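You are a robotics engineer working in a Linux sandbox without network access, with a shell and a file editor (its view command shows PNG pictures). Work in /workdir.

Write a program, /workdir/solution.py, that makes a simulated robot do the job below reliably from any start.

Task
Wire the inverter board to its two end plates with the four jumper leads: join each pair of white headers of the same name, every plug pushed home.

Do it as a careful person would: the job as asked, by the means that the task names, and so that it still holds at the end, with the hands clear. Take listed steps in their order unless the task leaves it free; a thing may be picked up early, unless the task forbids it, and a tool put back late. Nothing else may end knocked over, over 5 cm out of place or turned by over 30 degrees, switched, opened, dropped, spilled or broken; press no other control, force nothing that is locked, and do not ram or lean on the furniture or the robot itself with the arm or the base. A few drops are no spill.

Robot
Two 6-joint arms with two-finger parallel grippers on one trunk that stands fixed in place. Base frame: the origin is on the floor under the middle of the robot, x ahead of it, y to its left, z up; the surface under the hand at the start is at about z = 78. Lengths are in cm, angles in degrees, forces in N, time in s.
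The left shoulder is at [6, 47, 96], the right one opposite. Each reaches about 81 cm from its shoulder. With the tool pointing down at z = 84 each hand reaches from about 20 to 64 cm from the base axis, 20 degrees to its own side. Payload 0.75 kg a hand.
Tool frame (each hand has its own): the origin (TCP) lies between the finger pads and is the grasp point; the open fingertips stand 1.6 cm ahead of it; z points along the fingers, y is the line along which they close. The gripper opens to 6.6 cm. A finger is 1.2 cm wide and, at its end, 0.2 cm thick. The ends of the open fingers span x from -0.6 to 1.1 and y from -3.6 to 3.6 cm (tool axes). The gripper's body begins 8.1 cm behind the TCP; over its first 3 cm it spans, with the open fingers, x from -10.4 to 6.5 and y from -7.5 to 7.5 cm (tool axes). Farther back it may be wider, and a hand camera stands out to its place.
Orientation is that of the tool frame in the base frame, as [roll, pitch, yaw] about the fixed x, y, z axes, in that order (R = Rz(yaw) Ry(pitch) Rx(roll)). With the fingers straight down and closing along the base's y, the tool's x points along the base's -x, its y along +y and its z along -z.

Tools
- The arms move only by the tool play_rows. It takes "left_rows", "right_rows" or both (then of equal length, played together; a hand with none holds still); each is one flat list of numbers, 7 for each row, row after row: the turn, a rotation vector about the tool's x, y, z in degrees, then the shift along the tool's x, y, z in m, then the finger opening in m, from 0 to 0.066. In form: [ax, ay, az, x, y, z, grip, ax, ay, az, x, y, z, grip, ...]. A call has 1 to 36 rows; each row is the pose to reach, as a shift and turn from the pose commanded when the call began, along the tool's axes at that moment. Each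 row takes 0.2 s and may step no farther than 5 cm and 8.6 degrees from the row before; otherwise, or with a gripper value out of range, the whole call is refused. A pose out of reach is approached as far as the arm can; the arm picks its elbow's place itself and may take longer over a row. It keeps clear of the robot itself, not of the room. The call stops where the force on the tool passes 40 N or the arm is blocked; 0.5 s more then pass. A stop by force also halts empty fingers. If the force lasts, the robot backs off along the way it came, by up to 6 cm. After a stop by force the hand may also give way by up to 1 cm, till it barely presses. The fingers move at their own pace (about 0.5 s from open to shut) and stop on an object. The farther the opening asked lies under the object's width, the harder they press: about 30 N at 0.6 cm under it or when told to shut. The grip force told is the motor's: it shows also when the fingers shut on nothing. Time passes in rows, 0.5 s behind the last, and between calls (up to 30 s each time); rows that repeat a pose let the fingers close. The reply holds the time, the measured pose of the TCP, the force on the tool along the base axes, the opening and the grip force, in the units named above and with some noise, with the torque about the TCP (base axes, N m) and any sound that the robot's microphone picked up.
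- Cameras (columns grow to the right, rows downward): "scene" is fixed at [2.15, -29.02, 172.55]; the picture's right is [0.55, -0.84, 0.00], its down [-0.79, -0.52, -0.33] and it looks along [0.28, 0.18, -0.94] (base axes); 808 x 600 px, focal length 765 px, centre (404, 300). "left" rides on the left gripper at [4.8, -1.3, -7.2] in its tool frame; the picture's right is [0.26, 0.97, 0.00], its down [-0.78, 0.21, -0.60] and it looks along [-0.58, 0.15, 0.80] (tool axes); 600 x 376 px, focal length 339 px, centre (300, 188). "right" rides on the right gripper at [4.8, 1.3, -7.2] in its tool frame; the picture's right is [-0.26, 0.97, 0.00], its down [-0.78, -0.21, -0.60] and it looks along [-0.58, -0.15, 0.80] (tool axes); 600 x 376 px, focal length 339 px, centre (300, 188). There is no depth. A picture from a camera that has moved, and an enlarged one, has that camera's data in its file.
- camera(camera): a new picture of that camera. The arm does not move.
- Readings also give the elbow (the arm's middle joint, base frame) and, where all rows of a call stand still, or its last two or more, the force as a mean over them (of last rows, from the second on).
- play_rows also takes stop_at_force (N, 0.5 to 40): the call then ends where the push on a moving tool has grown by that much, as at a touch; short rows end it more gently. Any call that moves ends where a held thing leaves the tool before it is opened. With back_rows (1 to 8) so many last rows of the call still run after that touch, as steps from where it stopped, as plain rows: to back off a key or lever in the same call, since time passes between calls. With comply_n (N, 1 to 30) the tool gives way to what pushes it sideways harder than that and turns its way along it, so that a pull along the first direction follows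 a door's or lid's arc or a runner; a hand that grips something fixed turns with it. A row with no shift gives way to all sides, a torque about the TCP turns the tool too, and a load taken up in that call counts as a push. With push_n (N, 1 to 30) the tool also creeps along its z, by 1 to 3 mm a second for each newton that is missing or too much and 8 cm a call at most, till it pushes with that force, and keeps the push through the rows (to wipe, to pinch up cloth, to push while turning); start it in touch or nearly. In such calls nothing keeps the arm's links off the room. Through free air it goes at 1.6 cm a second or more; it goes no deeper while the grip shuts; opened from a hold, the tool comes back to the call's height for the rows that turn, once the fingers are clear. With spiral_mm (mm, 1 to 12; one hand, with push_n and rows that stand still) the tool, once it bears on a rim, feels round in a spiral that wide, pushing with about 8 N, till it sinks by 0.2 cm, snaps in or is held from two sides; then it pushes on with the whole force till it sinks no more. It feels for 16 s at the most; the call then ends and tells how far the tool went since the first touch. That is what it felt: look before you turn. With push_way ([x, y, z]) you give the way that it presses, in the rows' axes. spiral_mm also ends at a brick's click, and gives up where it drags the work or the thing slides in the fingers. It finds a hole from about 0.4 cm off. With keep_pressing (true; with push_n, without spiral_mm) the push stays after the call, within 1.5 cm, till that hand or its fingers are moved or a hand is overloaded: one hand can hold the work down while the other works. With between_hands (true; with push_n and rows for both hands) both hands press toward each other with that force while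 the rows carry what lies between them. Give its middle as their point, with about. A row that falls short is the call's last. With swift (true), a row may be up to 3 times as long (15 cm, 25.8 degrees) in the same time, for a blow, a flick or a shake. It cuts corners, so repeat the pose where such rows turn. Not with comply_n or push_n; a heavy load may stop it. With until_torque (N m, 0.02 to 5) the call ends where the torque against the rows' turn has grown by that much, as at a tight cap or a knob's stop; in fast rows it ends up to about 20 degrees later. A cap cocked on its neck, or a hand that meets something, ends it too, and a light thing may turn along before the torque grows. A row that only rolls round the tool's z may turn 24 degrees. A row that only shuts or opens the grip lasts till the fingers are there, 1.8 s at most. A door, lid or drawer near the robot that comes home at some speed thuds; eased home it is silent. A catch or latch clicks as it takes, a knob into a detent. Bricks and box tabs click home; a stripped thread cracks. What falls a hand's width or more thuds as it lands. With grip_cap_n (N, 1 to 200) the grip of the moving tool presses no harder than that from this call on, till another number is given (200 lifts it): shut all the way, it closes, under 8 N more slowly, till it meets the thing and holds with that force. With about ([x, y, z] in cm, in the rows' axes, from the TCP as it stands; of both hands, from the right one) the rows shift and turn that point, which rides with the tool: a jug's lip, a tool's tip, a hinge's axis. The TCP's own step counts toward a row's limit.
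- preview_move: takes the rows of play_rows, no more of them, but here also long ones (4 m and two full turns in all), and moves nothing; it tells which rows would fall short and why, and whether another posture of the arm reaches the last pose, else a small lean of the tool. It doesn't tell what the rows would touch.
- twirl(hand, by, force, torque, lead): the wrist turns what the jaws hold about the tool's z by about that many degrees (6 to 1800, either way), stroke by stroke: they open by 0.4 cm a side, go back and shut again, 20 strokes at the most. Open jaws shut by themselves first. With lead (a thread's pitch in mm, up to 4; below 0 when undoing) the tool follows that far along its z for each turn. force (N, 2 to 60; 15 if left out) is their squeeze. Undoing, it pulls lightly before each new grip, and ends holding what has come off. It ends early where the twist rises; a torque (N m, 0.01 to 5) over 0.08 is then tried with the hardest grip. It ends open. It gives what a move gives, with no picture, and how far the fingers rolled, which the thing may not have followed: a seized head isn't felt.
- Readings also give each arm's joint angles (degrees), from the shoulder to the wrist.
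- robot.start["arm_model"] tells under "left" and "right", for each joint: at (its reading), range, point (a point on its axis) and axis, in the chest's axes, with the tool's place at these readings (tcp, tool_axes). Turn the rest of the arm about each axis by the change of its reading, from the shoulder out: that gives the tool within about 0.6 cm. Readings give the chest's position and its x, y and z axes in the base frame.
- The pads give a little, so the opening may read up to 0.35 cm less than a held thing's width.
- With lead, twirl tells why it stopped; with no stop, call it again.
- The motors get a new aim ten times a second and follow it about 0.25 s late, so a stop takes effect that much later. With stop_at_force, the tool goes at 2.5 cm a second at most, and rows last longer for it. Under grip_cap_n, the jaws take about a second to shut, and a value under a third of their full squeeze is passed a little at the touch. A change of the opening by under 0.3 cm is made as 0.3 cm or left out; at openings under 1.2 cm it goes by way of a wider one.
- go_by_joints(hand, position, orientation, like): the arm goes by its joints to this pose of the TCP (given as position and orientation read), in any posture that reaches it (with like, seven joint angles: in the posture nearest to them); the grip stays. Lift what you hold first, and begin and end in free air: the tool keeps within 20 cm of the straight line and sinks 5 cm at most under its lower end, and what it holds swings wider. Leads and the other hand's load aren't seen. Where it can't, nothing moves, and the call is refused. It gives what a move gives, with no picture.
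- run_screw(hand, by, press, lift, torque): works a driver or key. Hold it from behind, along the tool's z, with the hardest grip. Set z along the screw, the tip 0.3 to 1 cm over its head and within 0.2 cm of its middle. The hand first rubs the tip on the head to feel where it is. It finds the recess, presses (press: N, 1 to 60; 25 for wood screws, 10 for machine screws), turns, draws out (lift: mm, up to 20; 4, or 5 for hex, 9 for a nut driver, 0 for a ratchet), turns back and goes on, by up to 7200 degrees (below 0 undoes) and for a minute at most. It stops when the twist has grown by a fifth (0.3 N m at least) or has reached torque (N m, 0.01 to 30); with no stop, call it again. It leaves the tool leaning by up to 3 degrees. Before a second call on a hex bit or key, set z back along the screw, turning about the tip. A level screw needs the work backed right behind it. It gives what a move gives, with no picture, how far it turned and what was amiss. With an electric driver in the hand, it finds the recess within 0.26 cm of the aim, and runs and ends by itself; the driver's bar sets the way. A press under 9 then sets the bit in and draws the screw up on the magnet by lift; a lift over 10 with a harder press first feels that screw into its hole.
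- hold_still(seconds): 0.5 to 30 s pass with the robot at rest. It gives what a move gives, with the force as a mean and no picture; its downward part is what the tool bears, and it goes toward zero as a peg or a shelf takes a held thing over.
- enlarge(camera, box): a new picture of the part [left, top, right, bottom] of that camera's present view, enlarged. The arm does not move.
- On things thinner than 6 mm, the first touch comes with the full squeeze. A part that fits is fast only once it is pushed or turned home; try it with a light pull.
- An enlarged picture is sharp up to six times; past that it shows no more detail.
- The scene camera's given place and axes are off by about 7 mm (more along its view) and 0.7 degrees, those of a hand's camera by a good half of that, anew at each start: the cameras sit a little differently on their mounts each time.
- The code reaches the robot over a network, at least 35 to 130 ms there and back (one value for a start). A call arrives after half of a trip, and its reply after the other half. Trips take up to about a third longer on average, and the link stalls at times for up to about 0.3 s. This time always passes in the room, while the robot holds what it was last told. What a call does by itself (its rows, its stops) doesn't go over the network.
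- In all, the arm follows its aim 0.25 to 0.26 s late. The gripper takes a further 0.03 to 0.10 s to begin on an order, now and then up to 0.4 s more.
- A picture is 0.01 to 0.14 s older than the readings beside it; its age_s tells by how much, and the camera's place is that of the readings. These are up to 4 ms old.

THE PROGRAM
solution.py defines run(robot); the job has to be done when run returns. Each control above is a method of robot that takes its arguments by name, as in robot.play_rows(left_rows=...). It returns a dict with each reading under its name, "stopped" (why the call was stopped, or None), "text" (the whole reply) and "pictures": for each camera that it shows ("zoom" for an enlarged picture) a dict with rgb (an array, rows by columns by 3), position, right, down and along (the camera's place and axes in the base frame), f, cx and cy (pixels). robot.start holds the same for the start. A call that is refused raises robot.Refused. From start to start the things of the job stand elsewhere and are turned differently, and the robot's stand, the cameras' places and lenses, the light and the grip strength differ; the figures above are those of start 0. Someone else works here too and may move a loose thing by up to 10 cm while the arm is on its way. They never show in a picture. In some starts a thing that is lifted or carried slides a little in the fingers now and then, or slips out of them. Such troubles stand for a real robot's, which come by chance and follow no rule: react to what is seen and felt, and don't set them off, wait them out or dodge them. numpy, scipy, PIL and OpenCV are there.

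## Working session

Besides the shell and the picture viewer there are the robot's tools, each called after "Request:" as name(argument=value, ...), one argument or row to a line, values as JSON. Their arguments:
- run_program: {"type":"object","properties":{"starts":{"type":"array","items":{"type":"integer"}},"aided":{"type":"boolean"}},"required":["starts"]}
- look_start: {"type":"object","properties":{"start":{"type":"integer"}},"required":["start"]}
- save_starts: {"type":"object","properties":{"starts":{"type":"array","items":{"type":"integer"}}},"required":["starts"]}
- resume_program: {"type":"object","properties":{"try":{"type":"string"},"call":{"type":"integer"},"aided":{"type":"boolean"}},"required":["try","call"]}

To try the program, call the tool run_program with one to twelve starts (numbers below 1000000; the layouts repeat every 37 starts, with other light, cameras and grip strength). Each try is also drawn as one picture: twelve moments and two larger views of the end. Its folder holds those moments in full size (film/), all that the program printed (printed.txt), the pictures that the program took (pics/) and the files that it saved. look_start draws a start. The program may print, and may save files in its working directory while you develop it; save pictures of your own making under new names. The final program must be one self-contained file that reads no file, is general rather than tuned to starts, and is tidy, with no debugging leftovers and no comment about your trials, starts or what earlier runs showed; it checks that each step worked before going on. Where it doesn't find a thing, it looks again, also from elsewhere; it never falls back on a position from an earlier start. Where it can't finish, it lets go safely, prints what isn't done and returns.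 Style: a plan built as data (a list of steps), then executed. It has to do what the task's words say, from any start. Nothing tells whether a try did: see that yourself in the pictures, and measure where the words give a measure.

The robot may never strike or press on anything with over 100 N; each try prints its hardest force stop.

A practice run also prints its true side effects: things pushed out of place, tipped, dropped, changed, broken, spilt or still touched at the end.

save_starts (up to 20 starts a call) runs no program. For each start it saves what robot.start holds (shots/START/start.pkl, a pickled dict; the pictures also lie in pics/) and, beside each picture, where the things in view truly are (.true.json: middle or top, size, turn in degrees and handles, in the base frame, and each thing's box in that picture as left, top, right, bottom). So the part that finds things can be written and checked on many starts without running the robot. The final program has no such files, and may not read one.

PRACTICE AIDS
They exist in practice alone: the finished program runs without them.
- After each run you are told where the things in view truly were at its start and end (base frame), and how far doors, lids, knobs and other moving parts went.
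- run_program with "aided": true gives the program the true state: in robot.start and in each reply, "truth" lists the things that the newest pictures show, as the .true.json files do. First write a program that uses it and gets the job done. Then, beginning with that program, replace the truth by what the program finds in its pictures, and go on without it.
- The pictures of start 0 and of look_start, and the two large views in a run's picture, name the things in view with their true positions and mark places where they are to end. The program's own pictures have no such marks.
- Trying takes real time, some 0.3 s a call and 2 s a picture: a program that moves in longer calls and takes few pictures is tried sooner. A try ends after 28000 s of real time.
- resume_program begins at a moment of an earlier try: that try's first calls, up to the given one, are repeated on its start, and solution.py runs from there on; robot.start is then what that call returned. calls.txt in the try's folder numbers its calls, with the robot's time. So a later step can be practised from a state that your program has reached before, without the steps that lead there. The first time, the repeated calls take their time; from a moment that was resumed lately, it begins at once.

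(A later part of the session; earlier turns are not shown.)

```bash
cd /workdir && cat src/10_base.py src/20_arm.py
```

```text
"""Wire the inverter board to its two end plates with the four jumper leads.

Each hand works by its own camera on the four headers of its side. It reads their labels, takes a loose lead by one
plug, stands the other plug up in front of the jig, pushes the first plug home and then fetches and pushes the second.
The arms are soft and their readings are off, so every grip and every entry is steered by what the camera sees.
Lengths are in cm, forces in N, and poses are 4x4 matrices.
"""
import contextlib
import itertools

import cv2
import numpy as np
from scipy.spatial.transform import Rotation

X, Y, Z = np.eye(3)
BENCH = 78.0            # height of the bench top
OPEN = 6.6              # widest finger opening


# ---------------------------------------------------------------- geometry

def unit(v):
    v = np.asarray(v, float)
    return v / np.linalg.norm(v, axis=-1, keepdims=True)


def frame(axes=np.eye(3), origin=(0, 0, 0)):
    """A 4x4 pose from its axes (columns) and its origin."""
    T = np.eye(4)
    T[:3, :3], T[:3, 3] = axes, origin
    return T


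def shift(v):
    return frame(origin=v)


def turn(axis, degrees):
    return frame(Rotation.from_rotvec(unit(axis) * np.radians(degrees)).as_matrix())


def turn_about(point, axis, degrees):
    return shift(point) @ turn(axis, degrees) @ shift(-np.asarray(point))


def inverse(T):
    return frame(T[:3, :3].T, -T[:3, :3].T @ T[:3, 3])


def place(T, points):
    return np.asarray(points, float) @ T[:3, :3].T + T[:3, 3]


def rotvec(R):
    return Rotation.from_matrix(R[:3, :3]).as_rotvec()


def nudge(T, step):
    """T moved by step[:3] and turned about its own origin by step[3:] (base axes, radians)."""
    return frame(Rotation.from_rotvec(step[3:6]).as_matrix() @ T[:3, :3], T[:3, 3] + step[:3])


def offset(A, B):
    """The step that nudges pose A onto pose B."""
    return np.r_[B[:3, 3] - A[:3, 3], rotvec(B[:3, :3] @ A[:3, :3].T)]


def gap(A, B):
    """Distance (cm) and angle (degrees) between two poses."""
    step = offset(A, B)
    return np.linalg.norm(step[:3]), np.degrees(np.linalg.norm(step[3:]))


def axes_from(x, z):
    """Right-handed axes with the given z and an x as near to the given one as may be."""
    z = unit(z)
    y = unit(np.cross(z, x))
    return np.c_[np.cross(y, z), y, z]


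# ---------------------------------------------------------------- what may go wrong

class Trouble(Exception):
    """A step did not work."""


class Stopped(Trouble):
    """A move was cut short."""


class Astray(Trouble):
    """The free plug of a lead that is in at one end cannot be taken where it is."""


class Covered(Trouble):
    """A lead has to wait for one that lies on it."""


@contextlib.contextmanager
def troubles_only(robot):
    """Treat a refused call, or a picture that cannot be worked out, like any other trouble."""
    try:
        yield
    except (robot.Refused, ValueError, cv2.error) as error:
        raise Trouble(str(error)) from error


# ---------------------------------------------------------------- arms

class Chain:
    """Kinematics of one arm, from the robot's own arm model."""
    JOINTS = [0, 1, 3, 4, 5, 6]
    WEIGHT = np.array([1, 1, 1, 15, 15, 15.0])

    def __init__(self, start, side):
        model = start['arm_model'][side]
        chest = frame(np.array(start['chest axes']).T, start['chest position'])
        self.rest = np.radians(model['at'])[self.JOINTS]
        self.limits = np.radians(model['range'])[self.JOINTS]
        self.limits[4, 0] = np.radians(1)       # the wrist stays bent to one side
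        self.points = place(chest, model['point'])[self.JOINTS]
        self.axes = unit(np.array(model['axis'])[self.JOINTS] @ chest[:3, :3].T)
        tool_axes = Rotation.from_matrix(np.array(model['tool_axes']).T).as_matrix()
        self.tool = chest @ frame(tool_axes, model['tcp'])

    def forward(self, q):
        """Tool pose and Jacobian at joint angles q."""
        T, points, axes = np.eye(4), [], []
        turns = Rotation.from_rotvec(self.axes * (q - self.rest)[:, None]).as_matrix()
        for point, axis, R in zip(self.points, self.axes, turns):
            points.append(place(T, point))
            axes.append(T[:3, :3] @ axis)
            T = T @ frame(R, point - R @ point)
        T = T @ self.tool
        return T, np.vstack([np.cross(axes, T[:3, 3] - np.array(points)).T, np.transpose(axes)])

    def pose(self, q):
        return self.forward(q)[0]

    def solve(self, T, q):
        """Joint angles near q that give tool pose T, or None."""
        for _ in range(40):
            now, J = self.forward(q)
            error, J = offset(now, T) * self.WEIGHT, J * self.WEIGHT[:, None]
            if np.linalg.norm(error) < 1e-3:
                return q
            step = np.linalg.solve(J.T @ J + 0.05 * np.eye(6), J.T @ error)
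            q = q + step / max(1.0, np.abs(step).max() / 0.4)
        return None

    def margin(self, q):
        """Degrees left to the nearest joint limit."""
        return np.degrees(np.minimum(q - self.limits[:, 0], self.limits[:, 1] - q).min())

    def posture(self, T):
        """The usual posture (elbow up, wrist not flipped) for tool pose T, or None."""
        wrist = place(T, [0, 0, -20]) - self.points[0]
        heading = np.arctan2(wrist[1], wrist[0]) * self.axes[0, 2]
        for roll in (0.0, -1.5, 1.5):
            q = self.solve(T, np.array([heading, 0.6, 1.6, roll, 1.0, 0.0]))
            if q is None:
                continue
            q = (q + np.pi) % (2 * np.pi) - np.pi
            if q[4] < 0:
                q[3:] = (np.array([q[3] + np.pi, -q[4], q[5] + np.pi]) + np.pi) % (2 * np.pi) - np.pi
            if self.margin(q) > 0:
                return q
        return None

    def carry(self, q, point, target):
        """q with its first three joints changed so that a point of the tool lies at target."""
        q = q.copy()
        for _ in range(20):
            T, J = self.forward(q)
            lever = T[:3, :3] @ point
            error = target - T[:3, 3] - lever
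            if np.linalg.norm(error) < 1e-3:
                break
            J = J[:3, :3] + np.cross(J[3:, :3].T, lever).T
            q[:3] += np.linalg.solve(J.T @ J + 0.5 * np.eye(3), J.T @ error)
        return q


class Arm:
    """One arm: its readings, and moves that allow for its soft, sticky joints."""
    TRAIL = np.radians([0.18, 0.7, 0.4, 0.2, 0.3, 0.3])     # how far a joint stops short of its aim
    STIFFNESS = np.array([62, 260, 280, 55, 115, 15.0])     # N m for each radian between a joint and its aim
    TIP = np.array([0.25, 0.0, 1.3])                        # the point that paths are laid out for

    def __init__(self, robot, side):
        self.robot, self.side = robot, side
        self.sign = 1 if side == 'left' else -1
        self.chain = Chain(robot.start, side)
        self.read(robot.start)
        self.aim = self.q.copy()        # the joint angles last asked for
        self.unsure = False             # whether the robot may have changed its aim by itself
        self.grip = min(self.width, OPEN)

    def read(self, reply):
        """Take over the readings of a reply."""
        side = self.side
        self.reply = reply
        self.pose = frame(Rotation.from_euler('xyz', reply[side + '_orientation'], degrees=True).as_matrix(),
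                          reply[side + '_position'])
        self.width = reply[side + '_grip_width']
        self.force = np.array(reply[side + '_contact_force'])
        rough = np.radians(reply[side + '_joint angles'])[Chain.JOINTS]
        fine = self.chain.solve(self.pose, rough)
        self.q = fine if fine is not None and np.abs(fine - rough).max() < 0.02 else rough
        return reply

    def heard(self, sound):
        """Whether the last move made this sound."""
        return any(line.startswith('heard') and sound in line for line in self.reply['text'].splitlines())

    def play(self, path, grip=None):
        """Run through a list of joint aims."""
        if grip is not None:
            self.grip = grip
        for first in range(0, len(path), 36):
            part = path[first:first + 36]
            back = inverse(self.chain.pose(self.aim))
            rows = []
            for q in part:
                step = back @ self.chain.pose(q)
                rows += [*np.degrees(rotvec(step)), *step[:3, 3] / 100, self.grip / 100]
            reply = self.read(self.robot.play_rows(**{self.side + '_rows': [float(v) for v in rows]}))
            self.aim = part[-1].copy()
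            if reply['stopped']:
                self.aim, self.unsure = self.q.copy(), True
                raise Stopped(f'the {self.side} arm was stopped')
        return reply

    def renew_aim(self):
        """In free air, where the arm is not where it was sent: swing it to and fro to find the robot's own aim."""
        distance, angle = gap(self.pose, self.chain.pose(self.aim))
        if self.unsure or distance > 1.2 or angle > 2.5:
            middle, trails = self.aim, []
            for swing in -1, 1, -1:
                self.play([middle + swing * 1.6 * self.TRAIL] * 2)
                trails.append(self.aim - self.q)
            DBG('renew', distance, angle, np.degrees(np.mean(trails[1:], 0)))
            self.aim, self.unsure = self.aim - np.mean(trails[1:], 0), False
            self.play([middle] * 2)

    def wait(self, seconds):
        self.read(self.robot.hold_still(seconds=seconds))

    def spaced(self, path, pace):
        """A path from the present aim, cut into rows of at most pace cm."""
        rows, last = [], self.aim
        for q in path:
            distance, angle = gap(self.chain.pose(last), self.chain.pose(q))
            count = int(np.ceil(max(distance / pace, angle / min(7.0, 4 * pace),
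                                    np.degrees(np.abs(q - last).max()) / 10, 1e-6)))
            rows += list(np.linspace(last, q, count + 1)[1:])
            last = q
        return rows

    def leading(self, q, since):
        """The aim that brings the joints to q when they come from since."""
        return q + self.TRAIL * np.clip((q - since) / np.radians(0.2), -1, 1)

    def route(self, via, q_end):
        """Joint path on which the fingertips follow the points via, then go to posture q_end."""
        points = np.array([place(self.pose, self.TIP), *via, place(self.chain.pose(q_end), self.TIP)])
        lengths = np.r_[0, np.cumsum(np.linalg.norm(np.diff(points, axis=0), axis=1) + 1e-3)]
        count = int(max(lengths[-1] / 2.5, np.degrees(np.abs(q_end - self.q).max()) / 6)) + 1
        path = []
        for share in np.linspace(0, 1, count + 1)[1:-1]:
            target = [np.interp(share * lengths[-1], lengths, column) for column in points.T]
            path.append(self.chain.carry(self.q + share * (q_end - self.q), self.TIP, target))
        return path + [q_end]

    def go(self, T, via=(), grip=None, pace=3.0):
        """Move the tool to pose T; the wrist turns evenly on the way."""
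        near = gap(self.pose, T)[1] < 15
        q_end = self.chain.solve(T, self.q) if near else self.chain.posture(T)
        if q_end is None or self.chain.margin(q_end) < 1:
            raise Trouble(f'the {self.side} hand cannot reach {np.round(T[:3, 3], 1)}')
        path = self.route(via, q_end)
        path[-1] = self.leading(q_end, path[-2] if len(path) > 1 else self.q)
        return self.play(self.spaced(path, pace), grip)

    def land(self, T, start):
        """Come slowly from pose start to pose T, aiming off by what the first half of the way has shown."""
        half = nudge(start, offset(start, T) / 2)
        self.go(half, pace=0.5)
        self.go(shift(0.7 * offset(self.pose, half)[:3]) @ T, pace=0.3)

    def bear(self, T, force, point, rows=4):
        """Aim at pose T, which is near, and beyond it so far that a point of the tool pushes with this force."""
        start = self.pose @ shift(point)
        step = offset(start, T @ shift(point))
        path = [self.q]
        for share in np.arange(1, rows + 1) / rows:
            path.append(self.chain.solve(nudge(start, share * step) @ shift(-point), path[-1]))
            if path[-1] is None or self.chain.margin(path[-1]) < 0:
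                raise Trouble(f'the {self.side} hand cannot reach {np.round(T[:3, 3], 1)}')
        J = self.chain.forward(path[-1])[1]
        torques = (J[:3] + np.cross(J[3:].T, T[:3, :3] @ point).T).T @ force / 100
        beyond = self.leading(path[-1], self.q) - path[-1] + torques / self.STIFFNESS
        aims = np.array(path[1:]) + np.linspace(self.aim - self.q, beyond, rows + 1)[1:]
        self.unsure |= self.chain.margin(aims[-1]) < 1
        return self.play(self.spaced(aims, 2.0) + [aims[-1]] * 2)

    def relax(self):
        """Stop pushing: aim at where the joints are."""
        for _ in range(2):
            self.play(self.spaced([self.q], 1.0) + [self.q])

    def reach(self, T):
        """Degrees to spare in the joints at tool pose T; below zero when it is out of reach."""
        q = self.chain.posture(T)
        return -1.0 if q is None else self.chain.margin(q)

    def swing(self, T):
        """The most degrees that a joint has to turn to bring the tool to pose T."""
        q = self.chain.posture(T)
        return np.inf if q is None else np.degrees(np.abs(q - self.q).max())

    def set_grip(self, width):
        """Move the fingers; where they meet something fixed, the hand gives way and they go on."""
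        for _ in range(2):
            try:
                return self.play([self.aim] * 3, width)
            except Stopped:
                pass
        return self.play([self.aim] * 3, width)
```

```bash
cd /workdir && cat src/70_station.py src/72_take.py
```

```text
# ---------------------------------------------------------------- one hand's work

LOOKOUTS = (41, 30), (48, 26), (33, 26), (41, 42), (44, 16)     # for the search for the jig, to a hand's own side
FACINGS = (0, 43), (-20, 35), (20, 50), (0, 25)     # veer and slant of the near looks at the headers
# The looks for a lead's free plug: at which of its usual rests, and with what veer, slant and distance.
SEARCHES = (0, 20, 50, 19), (0, 0, 40, 24), (0, 45, 45, 24), (1, 10, 35, 20), (0, -15, 58, 24), (0, 60, 30, 28)
ENTRIES = 6                                         # tries at a header while the plug is held
PUSHES = 4, 9, 14, 19, 24, 28                       # forces that a plug is pushed home with, in turn
SWAYS = (0, -4), (3, 0), (0, 4), (-6, 0)           # sideways forces that free a plug that sticks
HOME = 0.1                                          # the most that a plug may stand over its seat


def grasp(lean, depth=0.0):
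    """The tool's pose in a plug's frame: on the body's sides, leaning from the key side toward the wire."""
    axes = axes_from(X + Z, [-np.cos(np.radians(lean)), 0, np.sin(np.radians(lean))])
    tips = [-depth, 0, -0.26 - 0.5 * np.cos(np.radians(lean))]
    return frame(axes, tips - axes @ [0.25, 0, 1.6])


def eased(plug, degrees):
    """A plug's pose turned about its body so that the line of the grip is nearer to level by so much."""
    y = plug[:3, 1] * np.sign(plug[2, 1] + 1e-9)
    return turn_about(place(plug, -0.5 * Z), np.cross(Z, y), min(degrees, np.degrees(np.arcsin(y[2])))) @ plug


def lies_flat(plug):
    return abs(plug[2, 2]) < 0.35


def lowest(plug):
    return place(plug, np.vstack([PLUG_BODY, PLUG_NOSE]))[:, 2].min()


def over_ground(tool, opening, plug):
    """How far the lower fingertip is over what a plug rests on."""
    return min(place(tool, finger_corners(opening, side, 1.0))[:, 2].min() for side in (1, -1)) - lowest(plug)


def side_slots(sign):
    return [slot for slot, y in enumerate(SLOTS) if y * sign > 0]


class Station:
    """One hand and the four headers on its side. Poses are as this hand reads them."""

    def __init__(self, hand, pairs, plugged):
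        self.hand = hand
        self.pairs = pairs      # for each side, the pairs of slots to be joined, with the end plate's first
        self.plugged = plugged  # for each slot that has a plug in it, on either side, whether that is home
        self.slots = side_slots(hand.sign)
        self.lookouts = itertools.cycle(LOOKOUTS)
        self.jig = None
        self.tried = []         # the loose plugs (jig's frame) that the hand has gone for in vain
        self.held = None        # the held plug's pose in the tool frame
        self.origin = None      # the poses of the tool and of that plug when it was taken
        self.target = None      # the pose of the header that it is to go into
        self.least_lean = None  # the flattest that the tool may lie there

    # ---- getting about

    def header(self, slot):
        return self.jig @ shift(SLOTS[slot] * Y)

    def spare(self, slot, lean):
        """Degrees to spare in the joints on the way to a header with a plug that is held at this lean."""
        header = self.header(slot)
        return min(self.hand.reach(header @ SEATED @ grasp(lean)),
                   self.hand.reach(header @ shift([-4, 0, 4]) @ SEATED @ grasp(lean + 9)))

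    def obstacles(self):
        """Boxes in the jig's frame round what stands fast, and round the wires, which give way."""
        headers = [[(-0.7, y - 0.7, -9), (0.6, y + 0.7, 1.2 * (slot in self.plugged))] for slot, y in enumerate(SLOTS)]
        wires = [[(-0.5, SLOTS[max(pair)], -9), (2.0, SLOTS[min(pair)], 8.5)]
                 for pairs in self.pairs.values() for pair in pairs if set(pair) <= set(self.plugged)]
        wires += [[(-0.2, SLOTS[slot] - 0.2, -9), (0.2, SLOTS[slot] + 0.2, 5.0)] for slot in self.plugged]
        return np.vstack([FIXTURES, headers]), np.array([FIXTURES[0], *wires])

    def travel(self, T, grip=None):
        """Go to pose T by a way that keeps clear of the jig and of the wires that stand on it."""
        hand = self.hand
        ends = [place(pose, hand.TIP) for pose in (hand.pose, T)]
        front = np.inf if self.jig is None else self.jig[0, 3] - 7
        drawn = [np.array([min(p[0], front) if p[2] < BENCH + 15 else p[0], p[1], p[2]]) for p in ends]
        high = [np.array([p[0], p[1], max(p[2], BENCH + 15)]) for p in drawn]
        hand.go(T, [drawn[0], *high, drawn[1]], grip)
        hand.renew_aim()

    def overlook(self, x, y):
        return frame(pointing(-self.hand.sign * Y, -5), [x, y, BENCH + 26])

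    def stand_by(self, ahead=-11.5, aside=36):
        """Go high up and to the side, from where the camera sees along the jig's front."""
        sign = self.hand.sign
        x, y = np.multiply(LOOKOUTS[0], (1, sign)) if self.jig is None else place(self.jig, [ahead, aside * sign, 0])[:2]
        self.travel(self.overlook(x, y), OPEN)

    def back_off(self):
        """Put down what is held and draw the hand back from whatever it is at."""
        hand = self.hand
        self.put_back()
        if place(hand.pose, hand.TIP)[2] < BENCH + 6:
            self.let_go()

    def withdraw(self):
        for _ in range(3):
            try:
                with troubles_only(self.hand.robot):
                    self.back_off()
                    return self.stand_by()
            except Trouble as trouble:
                print(f'{self.hand.side} hand, drawing back: {trouble}')

    # ---- the jig

    def jig_fits(self, view):
        """Fits of the jig, wherever it may be in the view, in which more than one side of it shows."""
        fits = [fit_jig(view, guess, self.slots, 0.8, self.plugged) for guess in jig_guesses(view, self.slots)]
        return [found for found in fits if len(found.slots) >= 6]

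    def find_jig(self):
        """Look for the jig from one place after another, content with a fainter picture each time."""
        hand = self.hand
        everywhere = np.array(list(itertools.product(range(30, 64, 2), range(-44, 44, 2), [BENCH])))
        for least, (x, y) in zip((0.7, 0.65, 0.6, 0.55, 0.5), self.lookouts):
            self.travel(self.overlook(x, y * hand.sign), OPEN)
            view = hand.scan(everywhere, 2)
            found = max(self.jig_fits(view), key=lambda f: f.score, default=None)
            if found and found.score > least:
                DBG('jig', view, jig_shape(0, self.plugged), found, found.pose)
                self.jig = levelled(found.pose)
                return
        raise Trouble('the jig was not found')

    def face_headers(self, veer, slant, aim=(0, 0, 0)):
        """A near view of this side's headers and labels, and the jig's pose in it or None."""
        hand = self.hand
        middle = SLOTS[self.slots].mean() * Y
        self.travel(hand.vantage(place(self.jig, middle + aim), place(turn(Z, veer * hand.sign), X), slant, 21), OPEN)
        view = hand.scan(place(self.jig, np.outer(np.linspace(1, 21, 11) * hand.sign, Y) - X), 2)
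        found = fit_jig(view, self.jig, self.slots, 3.0, self.plugged)
        DBG('face', view, jig_shape(0, self.plugged), found, found.pose)
        if found.score < 0.65 or len(set(found.slots) & set(self.slots)) < 3:
            return view, None
        self.jig = levelled(found.pose @ shift(middle)) @ shift(-middle)
        return view, found.pose

    def read_labels(self):
        """Pair each header of the end plate with the board's header of the same name."""
        outer, inner, *board = sorted(self.slots, key=lambda slot: -abs(SLOTS[slot]))
        choices = [[(outer, board[0]), (inner, board[1])], [(outer, board[1]), (inner, board[0])]]
        votes = np.zeros(2)
        for veer, slant in FACINGS:
            view, jig = self.face_headers(veer, slant, 0.8 * LABEL.mean(0))
            if jig is not None:
                votes += [sum(label_likeness(view, jig, *pair) for pair in choice) for choice in choices]
            DBG('votes', votes)
            if np.ptp(votes) > 0.8:
                self.pairs[self.hand.side] = choices[votes.argmax()]
                return
        raise Trouble('the labels could not be read')

    # ---- taking a plug

    def plan_grasp(self, plug, opening, slot=None, begun=None):
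        """The best way to take a plug, so that it can go into a slot if one is given: cost, lean and easing.

        The lean and easing that the hand has begun with are given up only for much better ones.
        """
        hand, (fast, wires), to_jig = self.hand, self.obstacles(), inverse(self.jig)
        flat, options = lies_flat(plug), []
        level = flat and abs(plug[2, 1]) < 0.25
        leans = (15, 0, -18, 30) if slot is None else (42, 44, 38, 33, 26) if flat else (48, 41, 55, 62, 70)
        for lean in leans:
            spare_there = room_there = 99
            if slot is not None:
                spare_there = self.spare(slot, lean)
                room_there = hand.room(to_jig @ self.header(slot) @ SEATED @ grasp(lean), FIXTURES)
            for easing in (0,) if level else (16, 24, 32) if flat else (0, 8, 16, 24):
                T = eased(plug, easing) @ grasp(lean)
                spare = min(hand.reach(T), hand.reach(T @ shift(-4.5 * Z)))
                room = min(hand.room(to_jig @ T, fast), room_there)
                low = 0 if level else over_ground(T, opening, plug) - (0 if flat else 0.35)
                cost = (abs(lean - leans[0]) / 25 + (easing / 16) ** 2 + (min(low, 0) / 0.2) ** 2
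                        + 2 * max(0, 1.6 - room) ** 2 + 0.5 * max(0, 1 - hand.room(to_jig @ T, wires)) ** 2
                        + (max(0, 22 - spare) / 12) ** 2 + (max(0, 15 - spare_there) / 12) ** 2
                        - 0.8 * ((lean, easing) == begun))
                options.append((cost if min(spare, spare_there) > 2 and room > 0 else np.inf, lean, easing))
        return min(options)

    def fit_plug(self, plug, shape, reach, neighbours=()):
        """The best fit of a plug near where it was; neighbours (in its frame) help to tell it from them."""
        view = self.hand.look(plug[:3, 3], 1.3 if reach > 1 else 4.0)
        ray, starts = unit(plug[:3, 3] - view.eye), [plug]
        if reach > 1:
            group = shape + [part for n, T in enumerate(neighbours) for part in moved(WIRED_PLUG, T, n)]
            starts = [nudge(plug, np.r_[ray * depth, ray * np.radians(roll)]) for depth in (-1.3, 0, 1.3) for roll in (-8, 0, 8)]
            starts, reach = seek(view, group, starts, reach, 2), 0.4
        starts = [nudge(T, np.r_[ray * depth, ray * np.radians(roll)]) for T in starts
                  for depth in (-0.5, 0, 0.5) for roll in (-6, 0, 6)]
        fits = [fit([view], shape, T, (1, 8), (0.15, 0.1, 0.06, 0.03, 0.02)) for T in seek(view, shape, starts, reach, 3)]
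        best = max(fits, key=lambda f: f.merit)
        DBG('plug', view, shape, best, inverse(plug) @ best.pose)
        return best

    def see_plug(self, plug, shape, reach, neighbours=()):
        """Find a plug again near where it was, with a wider search if need be."""
        for reach in reach, max(2.0, 1.4 * reach):
            best = self.fit_plug(plug, shape, reach, neighbours)
            if reach > 1 and 0.4 < best.score < 0.7:
                best = self.fit_plug(best.pose, shape, 0.7)
            if best.score > 0.6 and (best.support('stripe', 1.0) > 0.5 or min(best.support('body'), best.support('nose')) > 0.8):
                return best.pose
        raise Trouble('the plug is not where it was seen')

    def see_held(self):
        """Measure how the plug sits in the fingers; in deep shadow, by its stripe alone."""
        hand = self.hand
        self.feel_held()
        view = hand.look(place(hand.pose @ self.held, -0.1 * Z), 4.0)
        plug = view.tool @ self.held
        turned = range(-50, 51, 10)
        for shape, pitches, least in (PLUG, (0,), 0.55), (PLUG, turned, 0.55), (PLUG[2:], turned, 0.8):
            starts = [plug @ turn_about(PIVOT, Y, pitch) for pitch in pitches]
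            fits = [fit([view], shape, T, (0.3, (5, 10, 5)), (0.12, 0.08, 0.05, 0.03, 0.02), axes=plug[:3, :3])
                    for T in seek(view, shape, starts, 0.8, 4)]
            best = max(fits, key=lambda f: f.merit)
            DBG('held', view, PLUG, best, inverse(plug) @ best.pose)
            if best.score > least and best.support('stripe') > 0.6:
                self.held = inverse(view.tool) @ best.pose
                return
        raise Trouble('the plug in the fingers cannot be made out')

    def feel_held(self):
        if self.hand.width < 0.55:
            self.held = None
            raise Trouble('the plug is not in the fingers')

    def take(self, plug, opening, slot=None, shape=WIRED_PLUG, neighbours=()):
        """Grip a plug; gives the pose that it was seen in last."""
        hand = self.hand

        def planned(begun=None):
            cost, *way = self.plan_grasp(plug, opening, slot, begun)
            DBG('grasp', cost, *way)
            if cost == np.inf:
                raise Trouble('the plug is out of reach')
            return way

        def tool(back, aside=0.0):
            depth = 0.33 - 0.5 * abs(np.sin(np.radians(lean))) if lies_flat(plug) else 0.12
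            T = eased(plug, easing) @ grasp(lean, depth)
            T = shift(max(0, -over_ground(T, opening, plug) - 0.05) * Z) @ T
            return T @ inverse(hand.fingers) @ shift([aside, 0, -back])

        lean, easing = planned()
        self.travel(tool(4.5, 1.2), 3.0)
        if np.allclose(hand.fingers, np.eye(4)):
            hand.find_fingers()
        for _ in range(3):
            plug = self.see_plug(plug, shape, 3.2, neighbours)
            lean, easing = planned((lean, easing))
            if hand.swing(tool(2.2)) < 30:
                break
            hand.go(tool(4.0, 0.8), pace=1.0)
        for _ in range(4):
            hand.go(tool(2.2), grip=opening, pace=1.0)
            plug, before = self.see_plug(plug, shape, 0.7), plug
            if gap(plug, before)[0] < 0.35:
                break
        hand.land(tool(0), tool(2.2))
        for tries in range(4):
            plug = self.see_plug(plug, shape, 0.5)
            miss = offset(hand.pose, tool(0))[:3]
            excess = np.abs(miss @ plug[:3, :3]) / [0.17, 0.35, 0.2]
            DBG('landed', -miss @ plug[:3, :3])
            if excess.max() < (1 if tries < 3 else 2):
                break
            if tries == 3 or excess[1] > 2:
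                raise Trouble('the fingers do not get round the plug')
            hand.go(shift(0.5 * tries * miss) @ tool(0), pace=0.2)
        self.held, self.origin = inverse(hand.pose) @ eased(plug, easing), (hand.pose, plug)
        hand.set_grip(0.0)
        DBG('grip', hand.width, hand.reply[hand.side + '_grasp_force'])
        self.feel_held()
        return plug

    def carry(self, T, via=(), pace=1.0):
        """Move with the plug in the fingers."""
        self.hand.go(T, via, pace=pace)
        self.feel_held()

    def let_go(self):
        hand = self.hand
        hand.relax()
        hand.set_grip(max(2.0, min(hand.width, 3.0)))
        self.held = None
        hand.retreat(2.5)

    def put_back(self):
        """Put the held plug down where it was taken."""
        hand = self.hand
        try:
            if self.held is not None and self.origin is not None and hand.width > 0.55:
                tool, plug = self.origin
                tool = shift((max(lowest(plug) - lowest(tool @ self.held), 0) + 0.1) * Z) @ tool
                here, there = place(hand.pose, hand.TIP), place(tool, hand.TIP)
                via = [here + 2 * Z, [min(here[0], self.jig[0, 3] - 5), here[1], here[2] + 3], there + 3 * Z]
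                hand.relax()
                self.carry(tool, via, pace=1.5)
                self.let_go()
        finally:
            self.held = None
```

```bash
cd /workdir && cat src/76_ends.py src/80_plan.py; cat t4.py; ls runs/051_start61 | head -50; sed -n 300,400p runs/051_start61/trace.txt
```

```text
    # ---- the two ends of a lead

    def see_leads(self, *standpoint):
        """The loose leads, in the jig's frame."""
        self.stand_by(*standpoint)
        area = place(self.jig, list(itertools.product(range(-16, 3, 2), range(-38, 39, 2), [-RIM])))
        view = self.hand.scan(area, 3)
        found = fit_jig(view, self.jig, self.slots, 3.0, self.plugged)
        if len(found.slots) < 5 or found.score < 0.7:
            found = max([found, *self.jig_fits(view)], key=lambda f: f.score)
        DBG('jig', view, jig_shape(0, self.plugged), found, found.pose)
        if len(found.slots) < 4 or found.score < 0.45:
            raise Trouble('the jig was not found')
        return find_leads(view, found.pose)

    def grasp_cost(self, plug, opening, slot=None):
        """The cost of taking a plug (jig's frame), were it a little farther off than it was seen."""
        plug = self.jig @ plug
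        return self.plan_grasp(shift(1.2 * unit(plug[:3, 3] - self.hand.chain.points[0]) * [1, 1, 0]) @ plug, opening, slot)[0]

    def better_place(self, plug, others, slot):
        """The best place to drag a lead to by this plug, for taking it from there: cost and pose."""
        options = [(np.inf, None)]
        for veer, far in itertools.product((-24, -12, 0, 12, 24), (2, 6, 10, 14, 18)):
            T = turn_about(place(plug, -WIRE * Z), Z, veer) @ plug @ shift(far * Z)
            if -13.5 < T[0, 3] < -4.5 and abs(T[1, 3]) < 30:
                crowded = max(0, 2.4 - np.linalg.norm(others - T[:2, 3], axis=1).min())
                options.append((self.grasp_cost(T, 2.2, slot) + 0.04 * far + abs(veer) / 40 + 3 * crowded, T))
        return min(options, key=lambda option: option[0])

    def choose_plug(self, leads, pair, count):
        """The best plug to begin with, if it can be of the count leads that lie farthest to this side.

        Gives its lead, its pose, the opening that fits round it, its slot, and where it has to be dragged first,
        if at all. A lead's outer plug goes to the end plate, its inner one to the board.
        """
        sign, options = self.hand.sign, []
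        for rank, lead in enumerate(sorted(leads, key=lambda lead: -sign * lead.wire[:, 1].mean())):
            others = np.vstack([other.course for other in leads if other is not lead] + [[[99, 99]]])
            apart = np.linalg.norm(lead.course[:, None] - others, axis=2).min(1)
            for plug in lead.plugs:
                inner = int(plug[1, 2] * sign < 0)
                body = place(plug, -0.6 * Z)
                off_plate = np.linalg.norm(body - np.clip(body, *FIXTURES[1]))
                free = min(np.linalg.norm(others - body[:2], axis=1).min(), off_plate - 0.2)
                opening = float(np.clip(2 * free - 1.0, 1.6, 2.2))
                crossing = np.linalg.norm(lead.course[apart < 0.35] - plug[:2, 3], axis=1).min(initial=30)
                cost = (10 * bool(lead.under) + 4 * max(0, 1.7 - free) + 8 / (crossing + 3) + 4 * inner
                        + 8 * max(0, 1.4 - off_plate) + 5 * sum(gap(plug, T)[0] < 1.5 for T in self.tried)
                        - 0.03 * plug[0, 3] + 30 * (plug[2, 0] < 0.55) + 25 * (rank >= count))
                direct = self.grasp_cost(plug, opening, pair[inner])
                options.append((cost + direct, lead, plug, opening, pair[inner], None))
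                if direct > 1.5 and rank < count:
                    there, T = self.better_place(plug, others, pair[inner])
                    cost += 0.7 + there + self.grasp_cost(plug, opening)
                    options.append((cost, lead, plug, opening, pair[inner], T))
        DBG('options', [(round(float(o[0]), 2), o[2][:2, 3], o[5] is not None) for o in options if o[0] < 25])
        cost, *choice = min(options, key=lambda option: option[0], default=[np.inf])
        if cost == np.inf:
            raise Trouble('no loose lead was found within reach')
        return choice

    def drag(self, plug, T):
        """Draw the lead that is held by this plug along the bench, till the plug is at T; both in the jig's frame."""
        hand = self.hand
        tool = self.jig @ T @ inverse(self.jig @ plug) @ hand.pose
        self.carry(shift(1.5 * Z) @ hand.pose)
        self.carry(shift(1.5 * Z) @ tool, pace=1.5)
        self.carry(shift(0.4 * Z) @ tool)
        self.let_go()

    def stand_lead(self, slot, other, height):
        """Hold the lead up before its header, leaning toward the other one, and lower it till its far plug stands."""
        hand, header, toward = self.hand, self.header(slot), np.sign(SLOTS[other] - SLOTS[slot])

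        def over(height, lean):
            return header @ shift([-7, 0, height]) @ turn(X, -lean * toward) @ SEATED @ inverse(self.held)

        lean = next((lean for lean in (25, 18, 12) if hand.reach(over(13, lean)) > 3), 6)
        height = next((h for h in range(height, 13, -2) if hand.reach(over(h, lean)) > 3), 13)
        tip = place(hand.pose, hand.TIP)
        out = np.array([min(tip[0], header[0, 3] - 9), tip[1], tip[2] + 1])
        self.carry(over(height, lean), [out, [out[0], out[1], header[2, 3] + height]], pace=2.0)
        if height > 13:
            hand.wait(1.0)
            self.carry(over(13, lean))
        hand.renew_aim()
        hand.wait(1.0)
        self.carry(over(6, 0.6 * lean))
        DBG('truth')

    def first_end(self, pair, count, standpoint, patient):
        """Take a loose lead, stand its far plug in front of the jig and put its near plug into a header of the pair."""
        for _ in range(4):
            leads = self.see_leads(*standpoint)
            lead, plug, opening, slot, better = self.choose_plug(leads, pair, count)
            if lead.under and patient:
                raise Covered('a lead of the other side lies on top')
            neighbours = [inverse(plug) @ T for each in leads for T in each.plugs if 0.5 < gap(T, plug)[0] < 8]
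            self.tried.append(plug)
            self.take(self.jig @ plug, opening, slot if better is None else None, WIRED_PLUG, neighbours)
            if better is None:
                break
            self.drag(plug, better)
        else:
            raise Trouble('the lead does not come within reach')
        self.see_held()
        self.carry(shift(2 * Z) @ self.hand.pose)
        self.stand_lead(slot, sum(pair) - slot, 13)
        self.plug_in(slot)
        self.tried.clear()

    def stand_again(self, slot, other):
        """Draw a lead's first plug, so that its far plug can be stood anew, and put it in again."""
        self.pull_out(slot)
        self.carry(shift(12 * Z) @ self.hand.pose, pace=1.5)
        self.stand_lead(slot, other, 21)
        self.plug_in(slot)

    def find_free_end(self, slot, first):
        """The pose of the plug at the other end of the wire that rises from header first toward this slot."""
        hand, toward = self.hand, np.sign(SLOTS[slot] - SLOTS[first])
        rests = usual_rests(first, toward)
        for rest, veer, slant, distance in SEARCHES:
            vantage = hand.vantage((self.jig @ rests[rest])[:3, 3], place(turn(Z, veer * toward), X), slant, distance)
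            if hand.reach(vantage) < 3:
                continue
            self.travel(vantage, OPEN)
            view = hand.look()
            seen = fit_jig(view, self.jig, side_slots(SLOTS[first]), 3.0, self.plugged)
            DBG('jig', view, jig_shape(0, self.plugged), seen, seen.pose, seen.slots)
            jig = seen.pose if len(seen.slots) >= 3 and seen.score > 0.6 else self.jig
            for full in self.plugged:
                view.hide(place(jig @ shift(SLOTS[full] * Y) @ SEATED, np.vstack([PLUG_BODY, PLUG_NOSE])))
            for usual in jig @ rests[rest], jig @ rests[1 - rest]:
                for spot in standing_spots(view, usual):
                    near = hand.look(spot, 3.5)
                    found = find_standing(near, spot, usual)
                    if found is None:
                        continue
                    plug = inverse(jig) @ found.pose
                    DBG('ends', near, [found], plug[:3, 3])
                    off_boards = plug[0, 3] < -0.8 or abs(plug[1, 3]) > 20
                    if found.score > 0.68 and found.support('stripe') > 0.6 and plug[2, 2] < -0.2 and off_boards:
                        return self.jig @ plug
        raise Astray("the lead's free plug was not found before the jig")

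    def second_end(self, slot, first):
        """Put the free plug of the lead that is in header first into this one."""
        plug = self.find_free_end(slot, first)
        if self.plan_grasp(plug, 2.1, slot)[0] == np.inf:
            raise Astray("the lead's free plug is out of reach")
        taken = self.take(plug, 2.1, slot)
        if taken[2, 2] > -0.12:
            self.let_go()
            raise Astray("the plug lies flat, so it may be another lead's")
        self.jig = shift(offset(plug, taken)[:3]) @ self.jig
        self.see_held()
        self.carry(shift(3 * Z) @ self.hand.pose)
        self.plug_in(slot)


# ---------------------------------------------------------------- the job

SIDES = 'left', 'right'
ROUNDS = 3      # runs through the plan
TRIES = 3       # at one step in each round
STANDPOINTS = (-11.5, 36), (-14, 27), (-9, 42), (-7, 20)        # for the look at the leads, in the jig's frame

# Each step: what is done, on which side, and for which of that side's two leads.
PLAN = [('survey', 'left'), ('survey', 'right'),
        ('first_end', 'left', 0), ('second_end', 'left', 0), ('first_end', 'left', 1), ('second_end', 'left', 1),
        ('first_end', 'right', 0), ('second_end', 'right', 0), ('first_end', 'right', 1), ('second_end', 'right', 1),
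        ('inspect', 'right'), ('inspect', 'left')]


class Job:
    """The steps of the plan. Each does only what is still missing, with one hand while the other keeps clear."""

    def __init__(self, robot):
        self.robot, self.pairs, self.plugged = robot, {}, {}
        self.stations = {side: Station(Hand(robot, side), self.pairs, self.plugged) for side in SIDES}
        self.busy = list(self.stations.values())    # the hands that have not drawn back
        self.round = 0
        self.troubles = []                          # of the present step

    def turn_to(self, station):
        for other in self.busy:
            if other is not station:
                other.withdraw()
        self.busy = [station] if station else []
        return station

    def nearest(self, slot):
        """The hand to work at a header: that of its side, unless the other reaches it much better."""
        own, other = sorted(self.stations.values(), key=lambda station: slot not in station.slots)
        spare = [-1 if station.jig is None else max(station.spare(slot, 33), station.spare(slot, 44)) for station in (own, other)]
        return other if spare[0] < min(12, spare[1] - 5) else own

    def survey(self, side):
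        if side not in self.pairs:
            station = self.turn_to(self.stations[side])
            station.find_jig()
            station.read_labels()

    def first_end(self, side, number):
        begun = [any(slot in self.plugged for slot in pair) for pair in self.pairs[side]]
        if not begun[number]:
            standpoint = STANDPOINTS[(self.round + len(self.troubles)) % len(STANDPOINTS)]
            station = self.turn_to(self.stations[side])
            station.first_end(self.pairs[side][number], begun.count(False), standpoint, patient=self.round == 0)

    def second_end(self, side, number):
        self.first_end(side, number)
        first, slot = sorted(self.pairs[side][number], key=lambda slot: slot not in self.plugged)
        if slot not in self.plugged:
            if self.troubles and (isinstance(self.troubles[-1], Astray) or len(self.troubles) == 2):
                self.turn_to(self.nearest(first)).stand_again(first, slot)
            self.turn_to(self.nearest(slot)).second_end(slot, first)

    def inspect(self, side):
        for slot in self.turn_to(self.stations[side]).inspect():
            self.turn_to(self.nearest(slot)).revisit(slot)

    def attempt(self, action, *what):
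        """Do one step, beginning it afresh after a trouble; tells whether it is done."""
        self.troubles = []
        while len(self.troubles) < TRIES and not any(isinstance(trouble, Covered) for trouble in self.troubles):
            try:
                with troubles_only(self.robot):
                    for station in self.busy if self.troubles else ():
                        station.back_off()
                    getattr(self, action)(*what)
                return True
            except Trouble as trouble:
                print(f'{action} {what}: {trouble}')
                DBG('TROUBLE', str(trouble))
                self.troubles.append(trouble)
        self.turn_to(None)
        return False

    def undone(self):
        unread = [f'the headers on the {side} were not told apart' for side in SIDES if side not in self.pairs]
        return unread + [f'header {slot + 1} from the left has no plug that is home'
                         for slot in range(len(SLOTS)) if not self.plugged.get(slot)]


def run(robot):
    job = Job(robot)
    STATIONS.extend(job.stations.values())  # dev
    for job.round in range(ROUNDS):
        held_up = set()
        for action, side, *number in PLAN:
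            if side not in held_up and not job.attempt(action, side, *number):
                held_up.add(side)
        if not job.undone():
            break
    job.turn_to(None)
    for text in job.undone():
        print('not done:', text)
from lib import *
run,side,a,b=sys.argv[1],sys.argv[2],int(sys.argv[3]),int(sys.argv[4])
log=load(run); st={r[0]:r[1] for t,r in log if t=='state'}
class Rb: pass
rb=Rb(); rb.start=log[0][1]; ch=Chain(rb.start,side)
for t,r in log[1:]:
    if isinstance(r,dict) and r.get('name')=='play_rows' and a<=r['call']<=b and side+'_rows' in r['args'] and r['call'] in st:
        h=st[r['call']][side=='right'][1]
        print(r['call'],h['pose'][:3,3],'miss',showstep(offset(ch.pose(h['aim']),h['pose'])),'q',np.round(np.degrees(h['q'])),'F',h['force'],r['stopped'] or '',*extra(r))
calls.txt
dbg_007_jig.jpg
dbg_011_face.jpg
dbg_018_jig.jpg
dbg_022_face.jpg
dbg_030_jig.jpg
dbg_030_leads.jpg
dbg_032_fingers.jpg
dbg_033_plug.jpg
dbg_035_plug.jpg
dbg_038_plug.jpg
dbg_040_held.jpg
dbg_046_held.jpg
dbg_047_header.jpg
dbg_050_header.jpg
dbg_052_mating.jpg
dbg_054_mating.jpg
dbg_056_mating.jpg
dbg_059_mating.jpg
dbg_061_mating.jpg
dbg_063_mating.jpg
dbg_065_mating.jpg
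dbg_067_mating.jpg
dbg_072_seat.jpg
dbg_075_jig.jpg
dbg_076_ends.jpg
dbg_078_plug.jpg
dbg_080_plug.jpg
dbg_083_plug.jpg
dbg_085_held.jpg
dbg_088_held.jpg
dbg_089_header.jpg
dbg_092_header.jpg
dbg_094_mating.jpg
dbg_096_mating.jpg
dbg_098_mating.jpg
dbg_101_mating.jpg
dbg_104_mating.jpg
dbg_106_mating.jpg
dbg_108_mating.jpg
dbg_110_mating.jpg
dbg_112_mating.jpg
dbg_118_mating.jpg
dbg_123_seat.jpg
dbg_131_jig.jpg
dbg_131_leads.jpg
dbg_133_plug.jpg
dbg_135_plug.jpg
dbg_138_plug.jpg
dbg_153_jig.jpg
[585] landed [-0.34 -0.04 -0.24]
[587] plug 0.77 [-0.14 -0.08 -0.22 -4.23  3.63 10.17]
[587] landed [0.3  0.05 0.44]
[589] plug 0.20 [ 0.64 -0.04 -0.24 -3.83  2.07  0.87]
[590] plug 0.57 [-0.3   0.49 -0.5  -0.44 -0.37 -4.77]
[591] plug 0.34 [-0.22 -0.04  0.13 -0.67  2.14 -2.39]
second_end ('right', 0): the plug is not where it was seen
[591] TROUBLE the plug is not where it was seen
[597] jig 0.84 [38.18 -7.12 80.5   2.69 -1.28 -0.87] [6 7]
[598] ends [(array([ 32.33, -31.76,  78.27]), array([-0.28, -0.93, -0.22]), array([-0.84,  0.12,  0.53]), 0.51)] [ -5.81 -23.45  -2.13]
[599] ends [(array([ 34.78, -25.99,  78.13]), array([-0.79,  0.1 , -0.61]), array([-0.61, -0.24,  0.75]), 0.35)] [ -3.39 -17.67  -2.27]
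[600] ends [(array([ 34.31, -27.28,  78.62]), array([ 0.02, -0.94, -0.33]), array([-0.58, -0.28,  0.76]), 0.29)] [ -3.86 -18.96  -1.78]
[601] ends [(array([ 31.82, -25.79,  79.29]), array([-0.6 ,  0.07, -0.8 ]), array([-0.8, -0. ,  0.6]), 0.26)] [ -6.35 -17.48  -1.11]
[602] ends [(array([ 34.23, -21.62,  79.37]), array([-0.62,  0.73,  0.28]), array([ 0.25, -0.16,  0.95]), 0.24)] [ -3.96 -13.3   -1.03]
[603] ends [(array([ 33.64, -25.03,  78.79]), array([-0.68,  0.3 , -0.67]), array([-0.74, -0.29,  0.61]), 0.23)] [ -4.54 -16.72  -1.61]
[605] jig 0.90 [38.61 -6.51 81.69  2.98 -2.32 -1.4 ] [5 6 7]
[606] ends [(array([ 35.52, -25.3 ,  78.82]), array([-0.41,  0.18, -0.89]), array([-0.91, -0.02,  0.41]), 0.91)] [ -2.72 -18.97  -1.76]
[606] grasp 0.03 48 0
[608] plug 0.86 [-0.54  1.38 -0.33 -3.09 -4.12  0.26]
[608] grasp -0.47 48 0
[610] plug 0.90 [ 0.07 -0.1   0.14 -0.14  0.95 -0.06]
[613] plug 0.89 [-0.02 -0.22 -0.01  0.1  -0.26  0.25]
[613] landed [0.01 0.24 0.07]
[614] grip 0.95 32.6
[615] held 0.85 [ 0.02  0.24 -0.03  0.26  0.06  0.26]
[618] held 0.91 [ 0.02  0.   -0.01  0.01 -0.41  0.05]
[619] header 0.87 [-0.6   0.65 -0.31  2.7  -0.69 -0.83]
[622] header 0.96 [ 0.03 -0.15 -0.11  1.01  1.45  0.85]
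[624] tip [-0.36  0.26  0.48] [ 5.9   9.47 -0.33] 0.94 50 [-7.1 -4.9  2.9]
[626] mating 0.75 [ 0.01  0.   -0.01 -0.06  0.08  0.19]
[626] tip [-0.29  0.18  0.5 ] [ 5.94  9.49 -0.88] 0.94 50 [ 7.   4.7 -3.4]
[628] tip [-0.07  0.17  0.05] [ 6.14  9.31 -0.33] 0.94 49 [ 0.  -0.8  4.4]
[631] mating 0.90 [ 0.05 -0.01 -0.01  0.57  3.51  0.27]
[631] tip [-0.05  0.   -0.21] [ 5.3  12.31 -0.45] 0.95 46 [-9.3 -3.8 13.5]
[633] mating 0.89 [ 0.07  0.   -0.01 -0.32  3.88 -0.03]
[633] tip [-0.02  0.   -0.31] [ 1.14  3.07 -0.76] 0.95 42 [-5.4 -6.1 11.6]
[635] tip [ 0.07 -0.01 -0.76] [-0.75  0.48 -0.3 ] 0.95 41 [-0.9 -3.1 14.2]
[635] pushed 4 False 0.37 1.53 False
[637] tip [ 0.08 -0.02 -0.9 ] [-0.19  0.23 -1.01] 0.95 41 [ 1.6 -1.  17.8]
[637] pushed 9 False 0.21 0.99 False
[639] tip [ 0.12 -0.02 -0.91] [ 0.05  0.14 -0.34] 0.95 41 [ 1.2  2.  15.1]
[639] pushed 14 False 0.22 0.6 False
[641] tip [ 0.08 -0.02 -0.9 ] [ 0.09 -0.17 -0.28] 0.95 41 [ 3.4 -3.1 22.8]
[641] pushed 19 False 0.21 0.38 False
[646] seat 0.95 [-0.01  0.1  -0.04  0.09  0.08  0.25] 0.01 0.81 [ 92.38 193.66 199.6 ]
[655] jig 0.96 [39.64 -6.13 82.62  3.37 -2.28 -0.2 ]
[655] leads 2 [(array([ -3., -16.]), 2, 0.61, 0)]
[655] options [(8.49, array([-4.79, -5.56]), False), (8.66, array([-4.79, -5.56]), True), (5.18, array([ -4.67, -25.55]), False), (4.39, array([ -4.67, -25.55]), True)]
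[655] grasp 0.6 0 0
[657] plug 0.90 [-0.48 -0.69 -1.7  -0.69 -5.49  0.78]
[657] grasp -0.2 0 0
[659] plug 0.98 [-0.14 -0.08  0.15 -0.2  -0.37 -0.05]
[662] plug 0.98 [-0.01 -0.07  0.2  -0.01 -0.36  0.28]
[662] landed [-0.04  0.14 -0.19]
[663] grip 0.95 33.2
[678] jig 0.96 [39.61 -6.1  82.63  3.44 -2.26 -0.21]
[678] leads 2 [(array([ -8., -14.]), 2, 0.72, 0)]
[678] options [(4.0, array([-11.76, -22.33]), False), (3.56, array([-11.76, -22.33]), True), (6.45, array([-5.05, -3.62]), False), (6.45, array([-5.05, -3.62]), True)]
[678] grasp 0.6 0 0
[680] plug 0.90 [-0.51  0.52 -1.67 -1.11 -5.28 -1.85]
[680] grasp -0.2 0 0
[682] plug 0.98 [-0.11 -0.19  0.08 -0.22  0.1  -0.34]
[685] plug 0.98 [-0.02 -0.18  0.1  -0.08 -0.43  0.19]
[685] landed [-0.08  0.16 -0.04]
[686] grip 0.95 33.0
[700] jig 0.95 [39.64 -6.14 82.63  3.42 -2.32 -0.21]
[700] leads 2 [(array([-10., -20.]), 2, 0.72, 0)]
[700] options [(1.63, array([-13.9 , -28.66]), False), (4.48, array([-7.89, -9.67]), False)]
[700] grasp 0.42 33 0
[702] plug 0.90 [-1.75  0.48 -1.11 -0.64  3.4  -2.39]
[702] grasp 2.68 26 0
[704] plug 0.95 [ 0.26 -0.13  0.16  0.15 -7.04  0.16]
[707] plug 0.97 [ 0.22 -0.16 -0.08 -0.2   1.11  0.42]
[707] landed [-0.12  0.15  0.07]
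[708] grip 0.95 33.0
[709] held 0.97 [ 0.01  0.16 -0.01 -0.33  1.   -0.03]
[715] held 0.89 [ 0.   -0.    0.    0.15  0.47 -0.25]
[716] header 0.92 [ 0.01 -0.04 -1.39  1.42  2.44  0.16]
[719] header 0.97 [ 0.07 -0.08  0.08 -0.43  0.42 -0.27]
[721] tip [-0.26  0.07  0.38] [ 5.76  9.13 -0.58] 0.96 24 [-4.4 -5.5  4.4]
[723] tip [-0.04  0.   -0.1 ] [ 5.35  8.61 -0.27] 0.95 24 [-2.6 -3.8  7.1]
[726] tip [-0.01  0.   -0.25] [ 5.7   9.68 -0.87] 0.95 23 [-6.6 -7.  12.1]
[728] mating 0.95 [ 0.04  0.   -0.   -0.08  2.15 -0.22]
[728] tip [-0.07  0.01 -0.37] [ 0.14  3.62 -0.01] 0.87 21 [-3.4 -5.1 11.8]
[730] tip [-0.01 -0.01 -0.72] [-0.75  4.55 -0.04] 0.85 21 [-2.8 -7.4 13.9]
[730] pushed 4 False 0.54 1.82 False
[732] tip [-0.03 -0.   -0.76] [-0.42  4.43  0.02] 0.88 21 [ 3.1  0.8 16.4]
[732] pushed 9 True 0.51 3.17 False
[734] tip [-0.02 -0.   -0.77] [-0.37  4.2   0.15] 0.86 21 [ 2.9  0.  20.8]
[734] pushed 14 True 0.5 3.77 False
[739] seat 0.91 [-0.02 -0.03 -0.04 -0.03  0.35  0.13] 0.13 0.72 [ 96.93 211.42 207.52]
[740] grasp 0.43 41 0
[742] plug 0.91 [ 0.28  0.87 -0.05 -0.97  0.78 -1.17]
[742] grasp -0.45 41 0
[744] plug 0.90 [-0.09 -0.   -0.1  -0.16  1.25  0.05]
[747] plug 0.91 [-0.03 -0.06 -0.09 -0.05 -0.17  0.1 ]
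[747] landed [0.02 0.16 0.12]
[748] grip 0.95 33.6
[749] mating 0.85 [ 0.11  0.14 -0.06  1.52  0.25 -0.3 ]
[749] tip [-0.04 -0.   -0.76] [-1.64  0.32  0.09] 0.92 42 [-6.5 -4.6  7.2]
[751] tip [-0.04 -0.   -0.82] [-0.63 -0.15  0.02] 0.95 42 [-6.8 -1.6 15.9]
```

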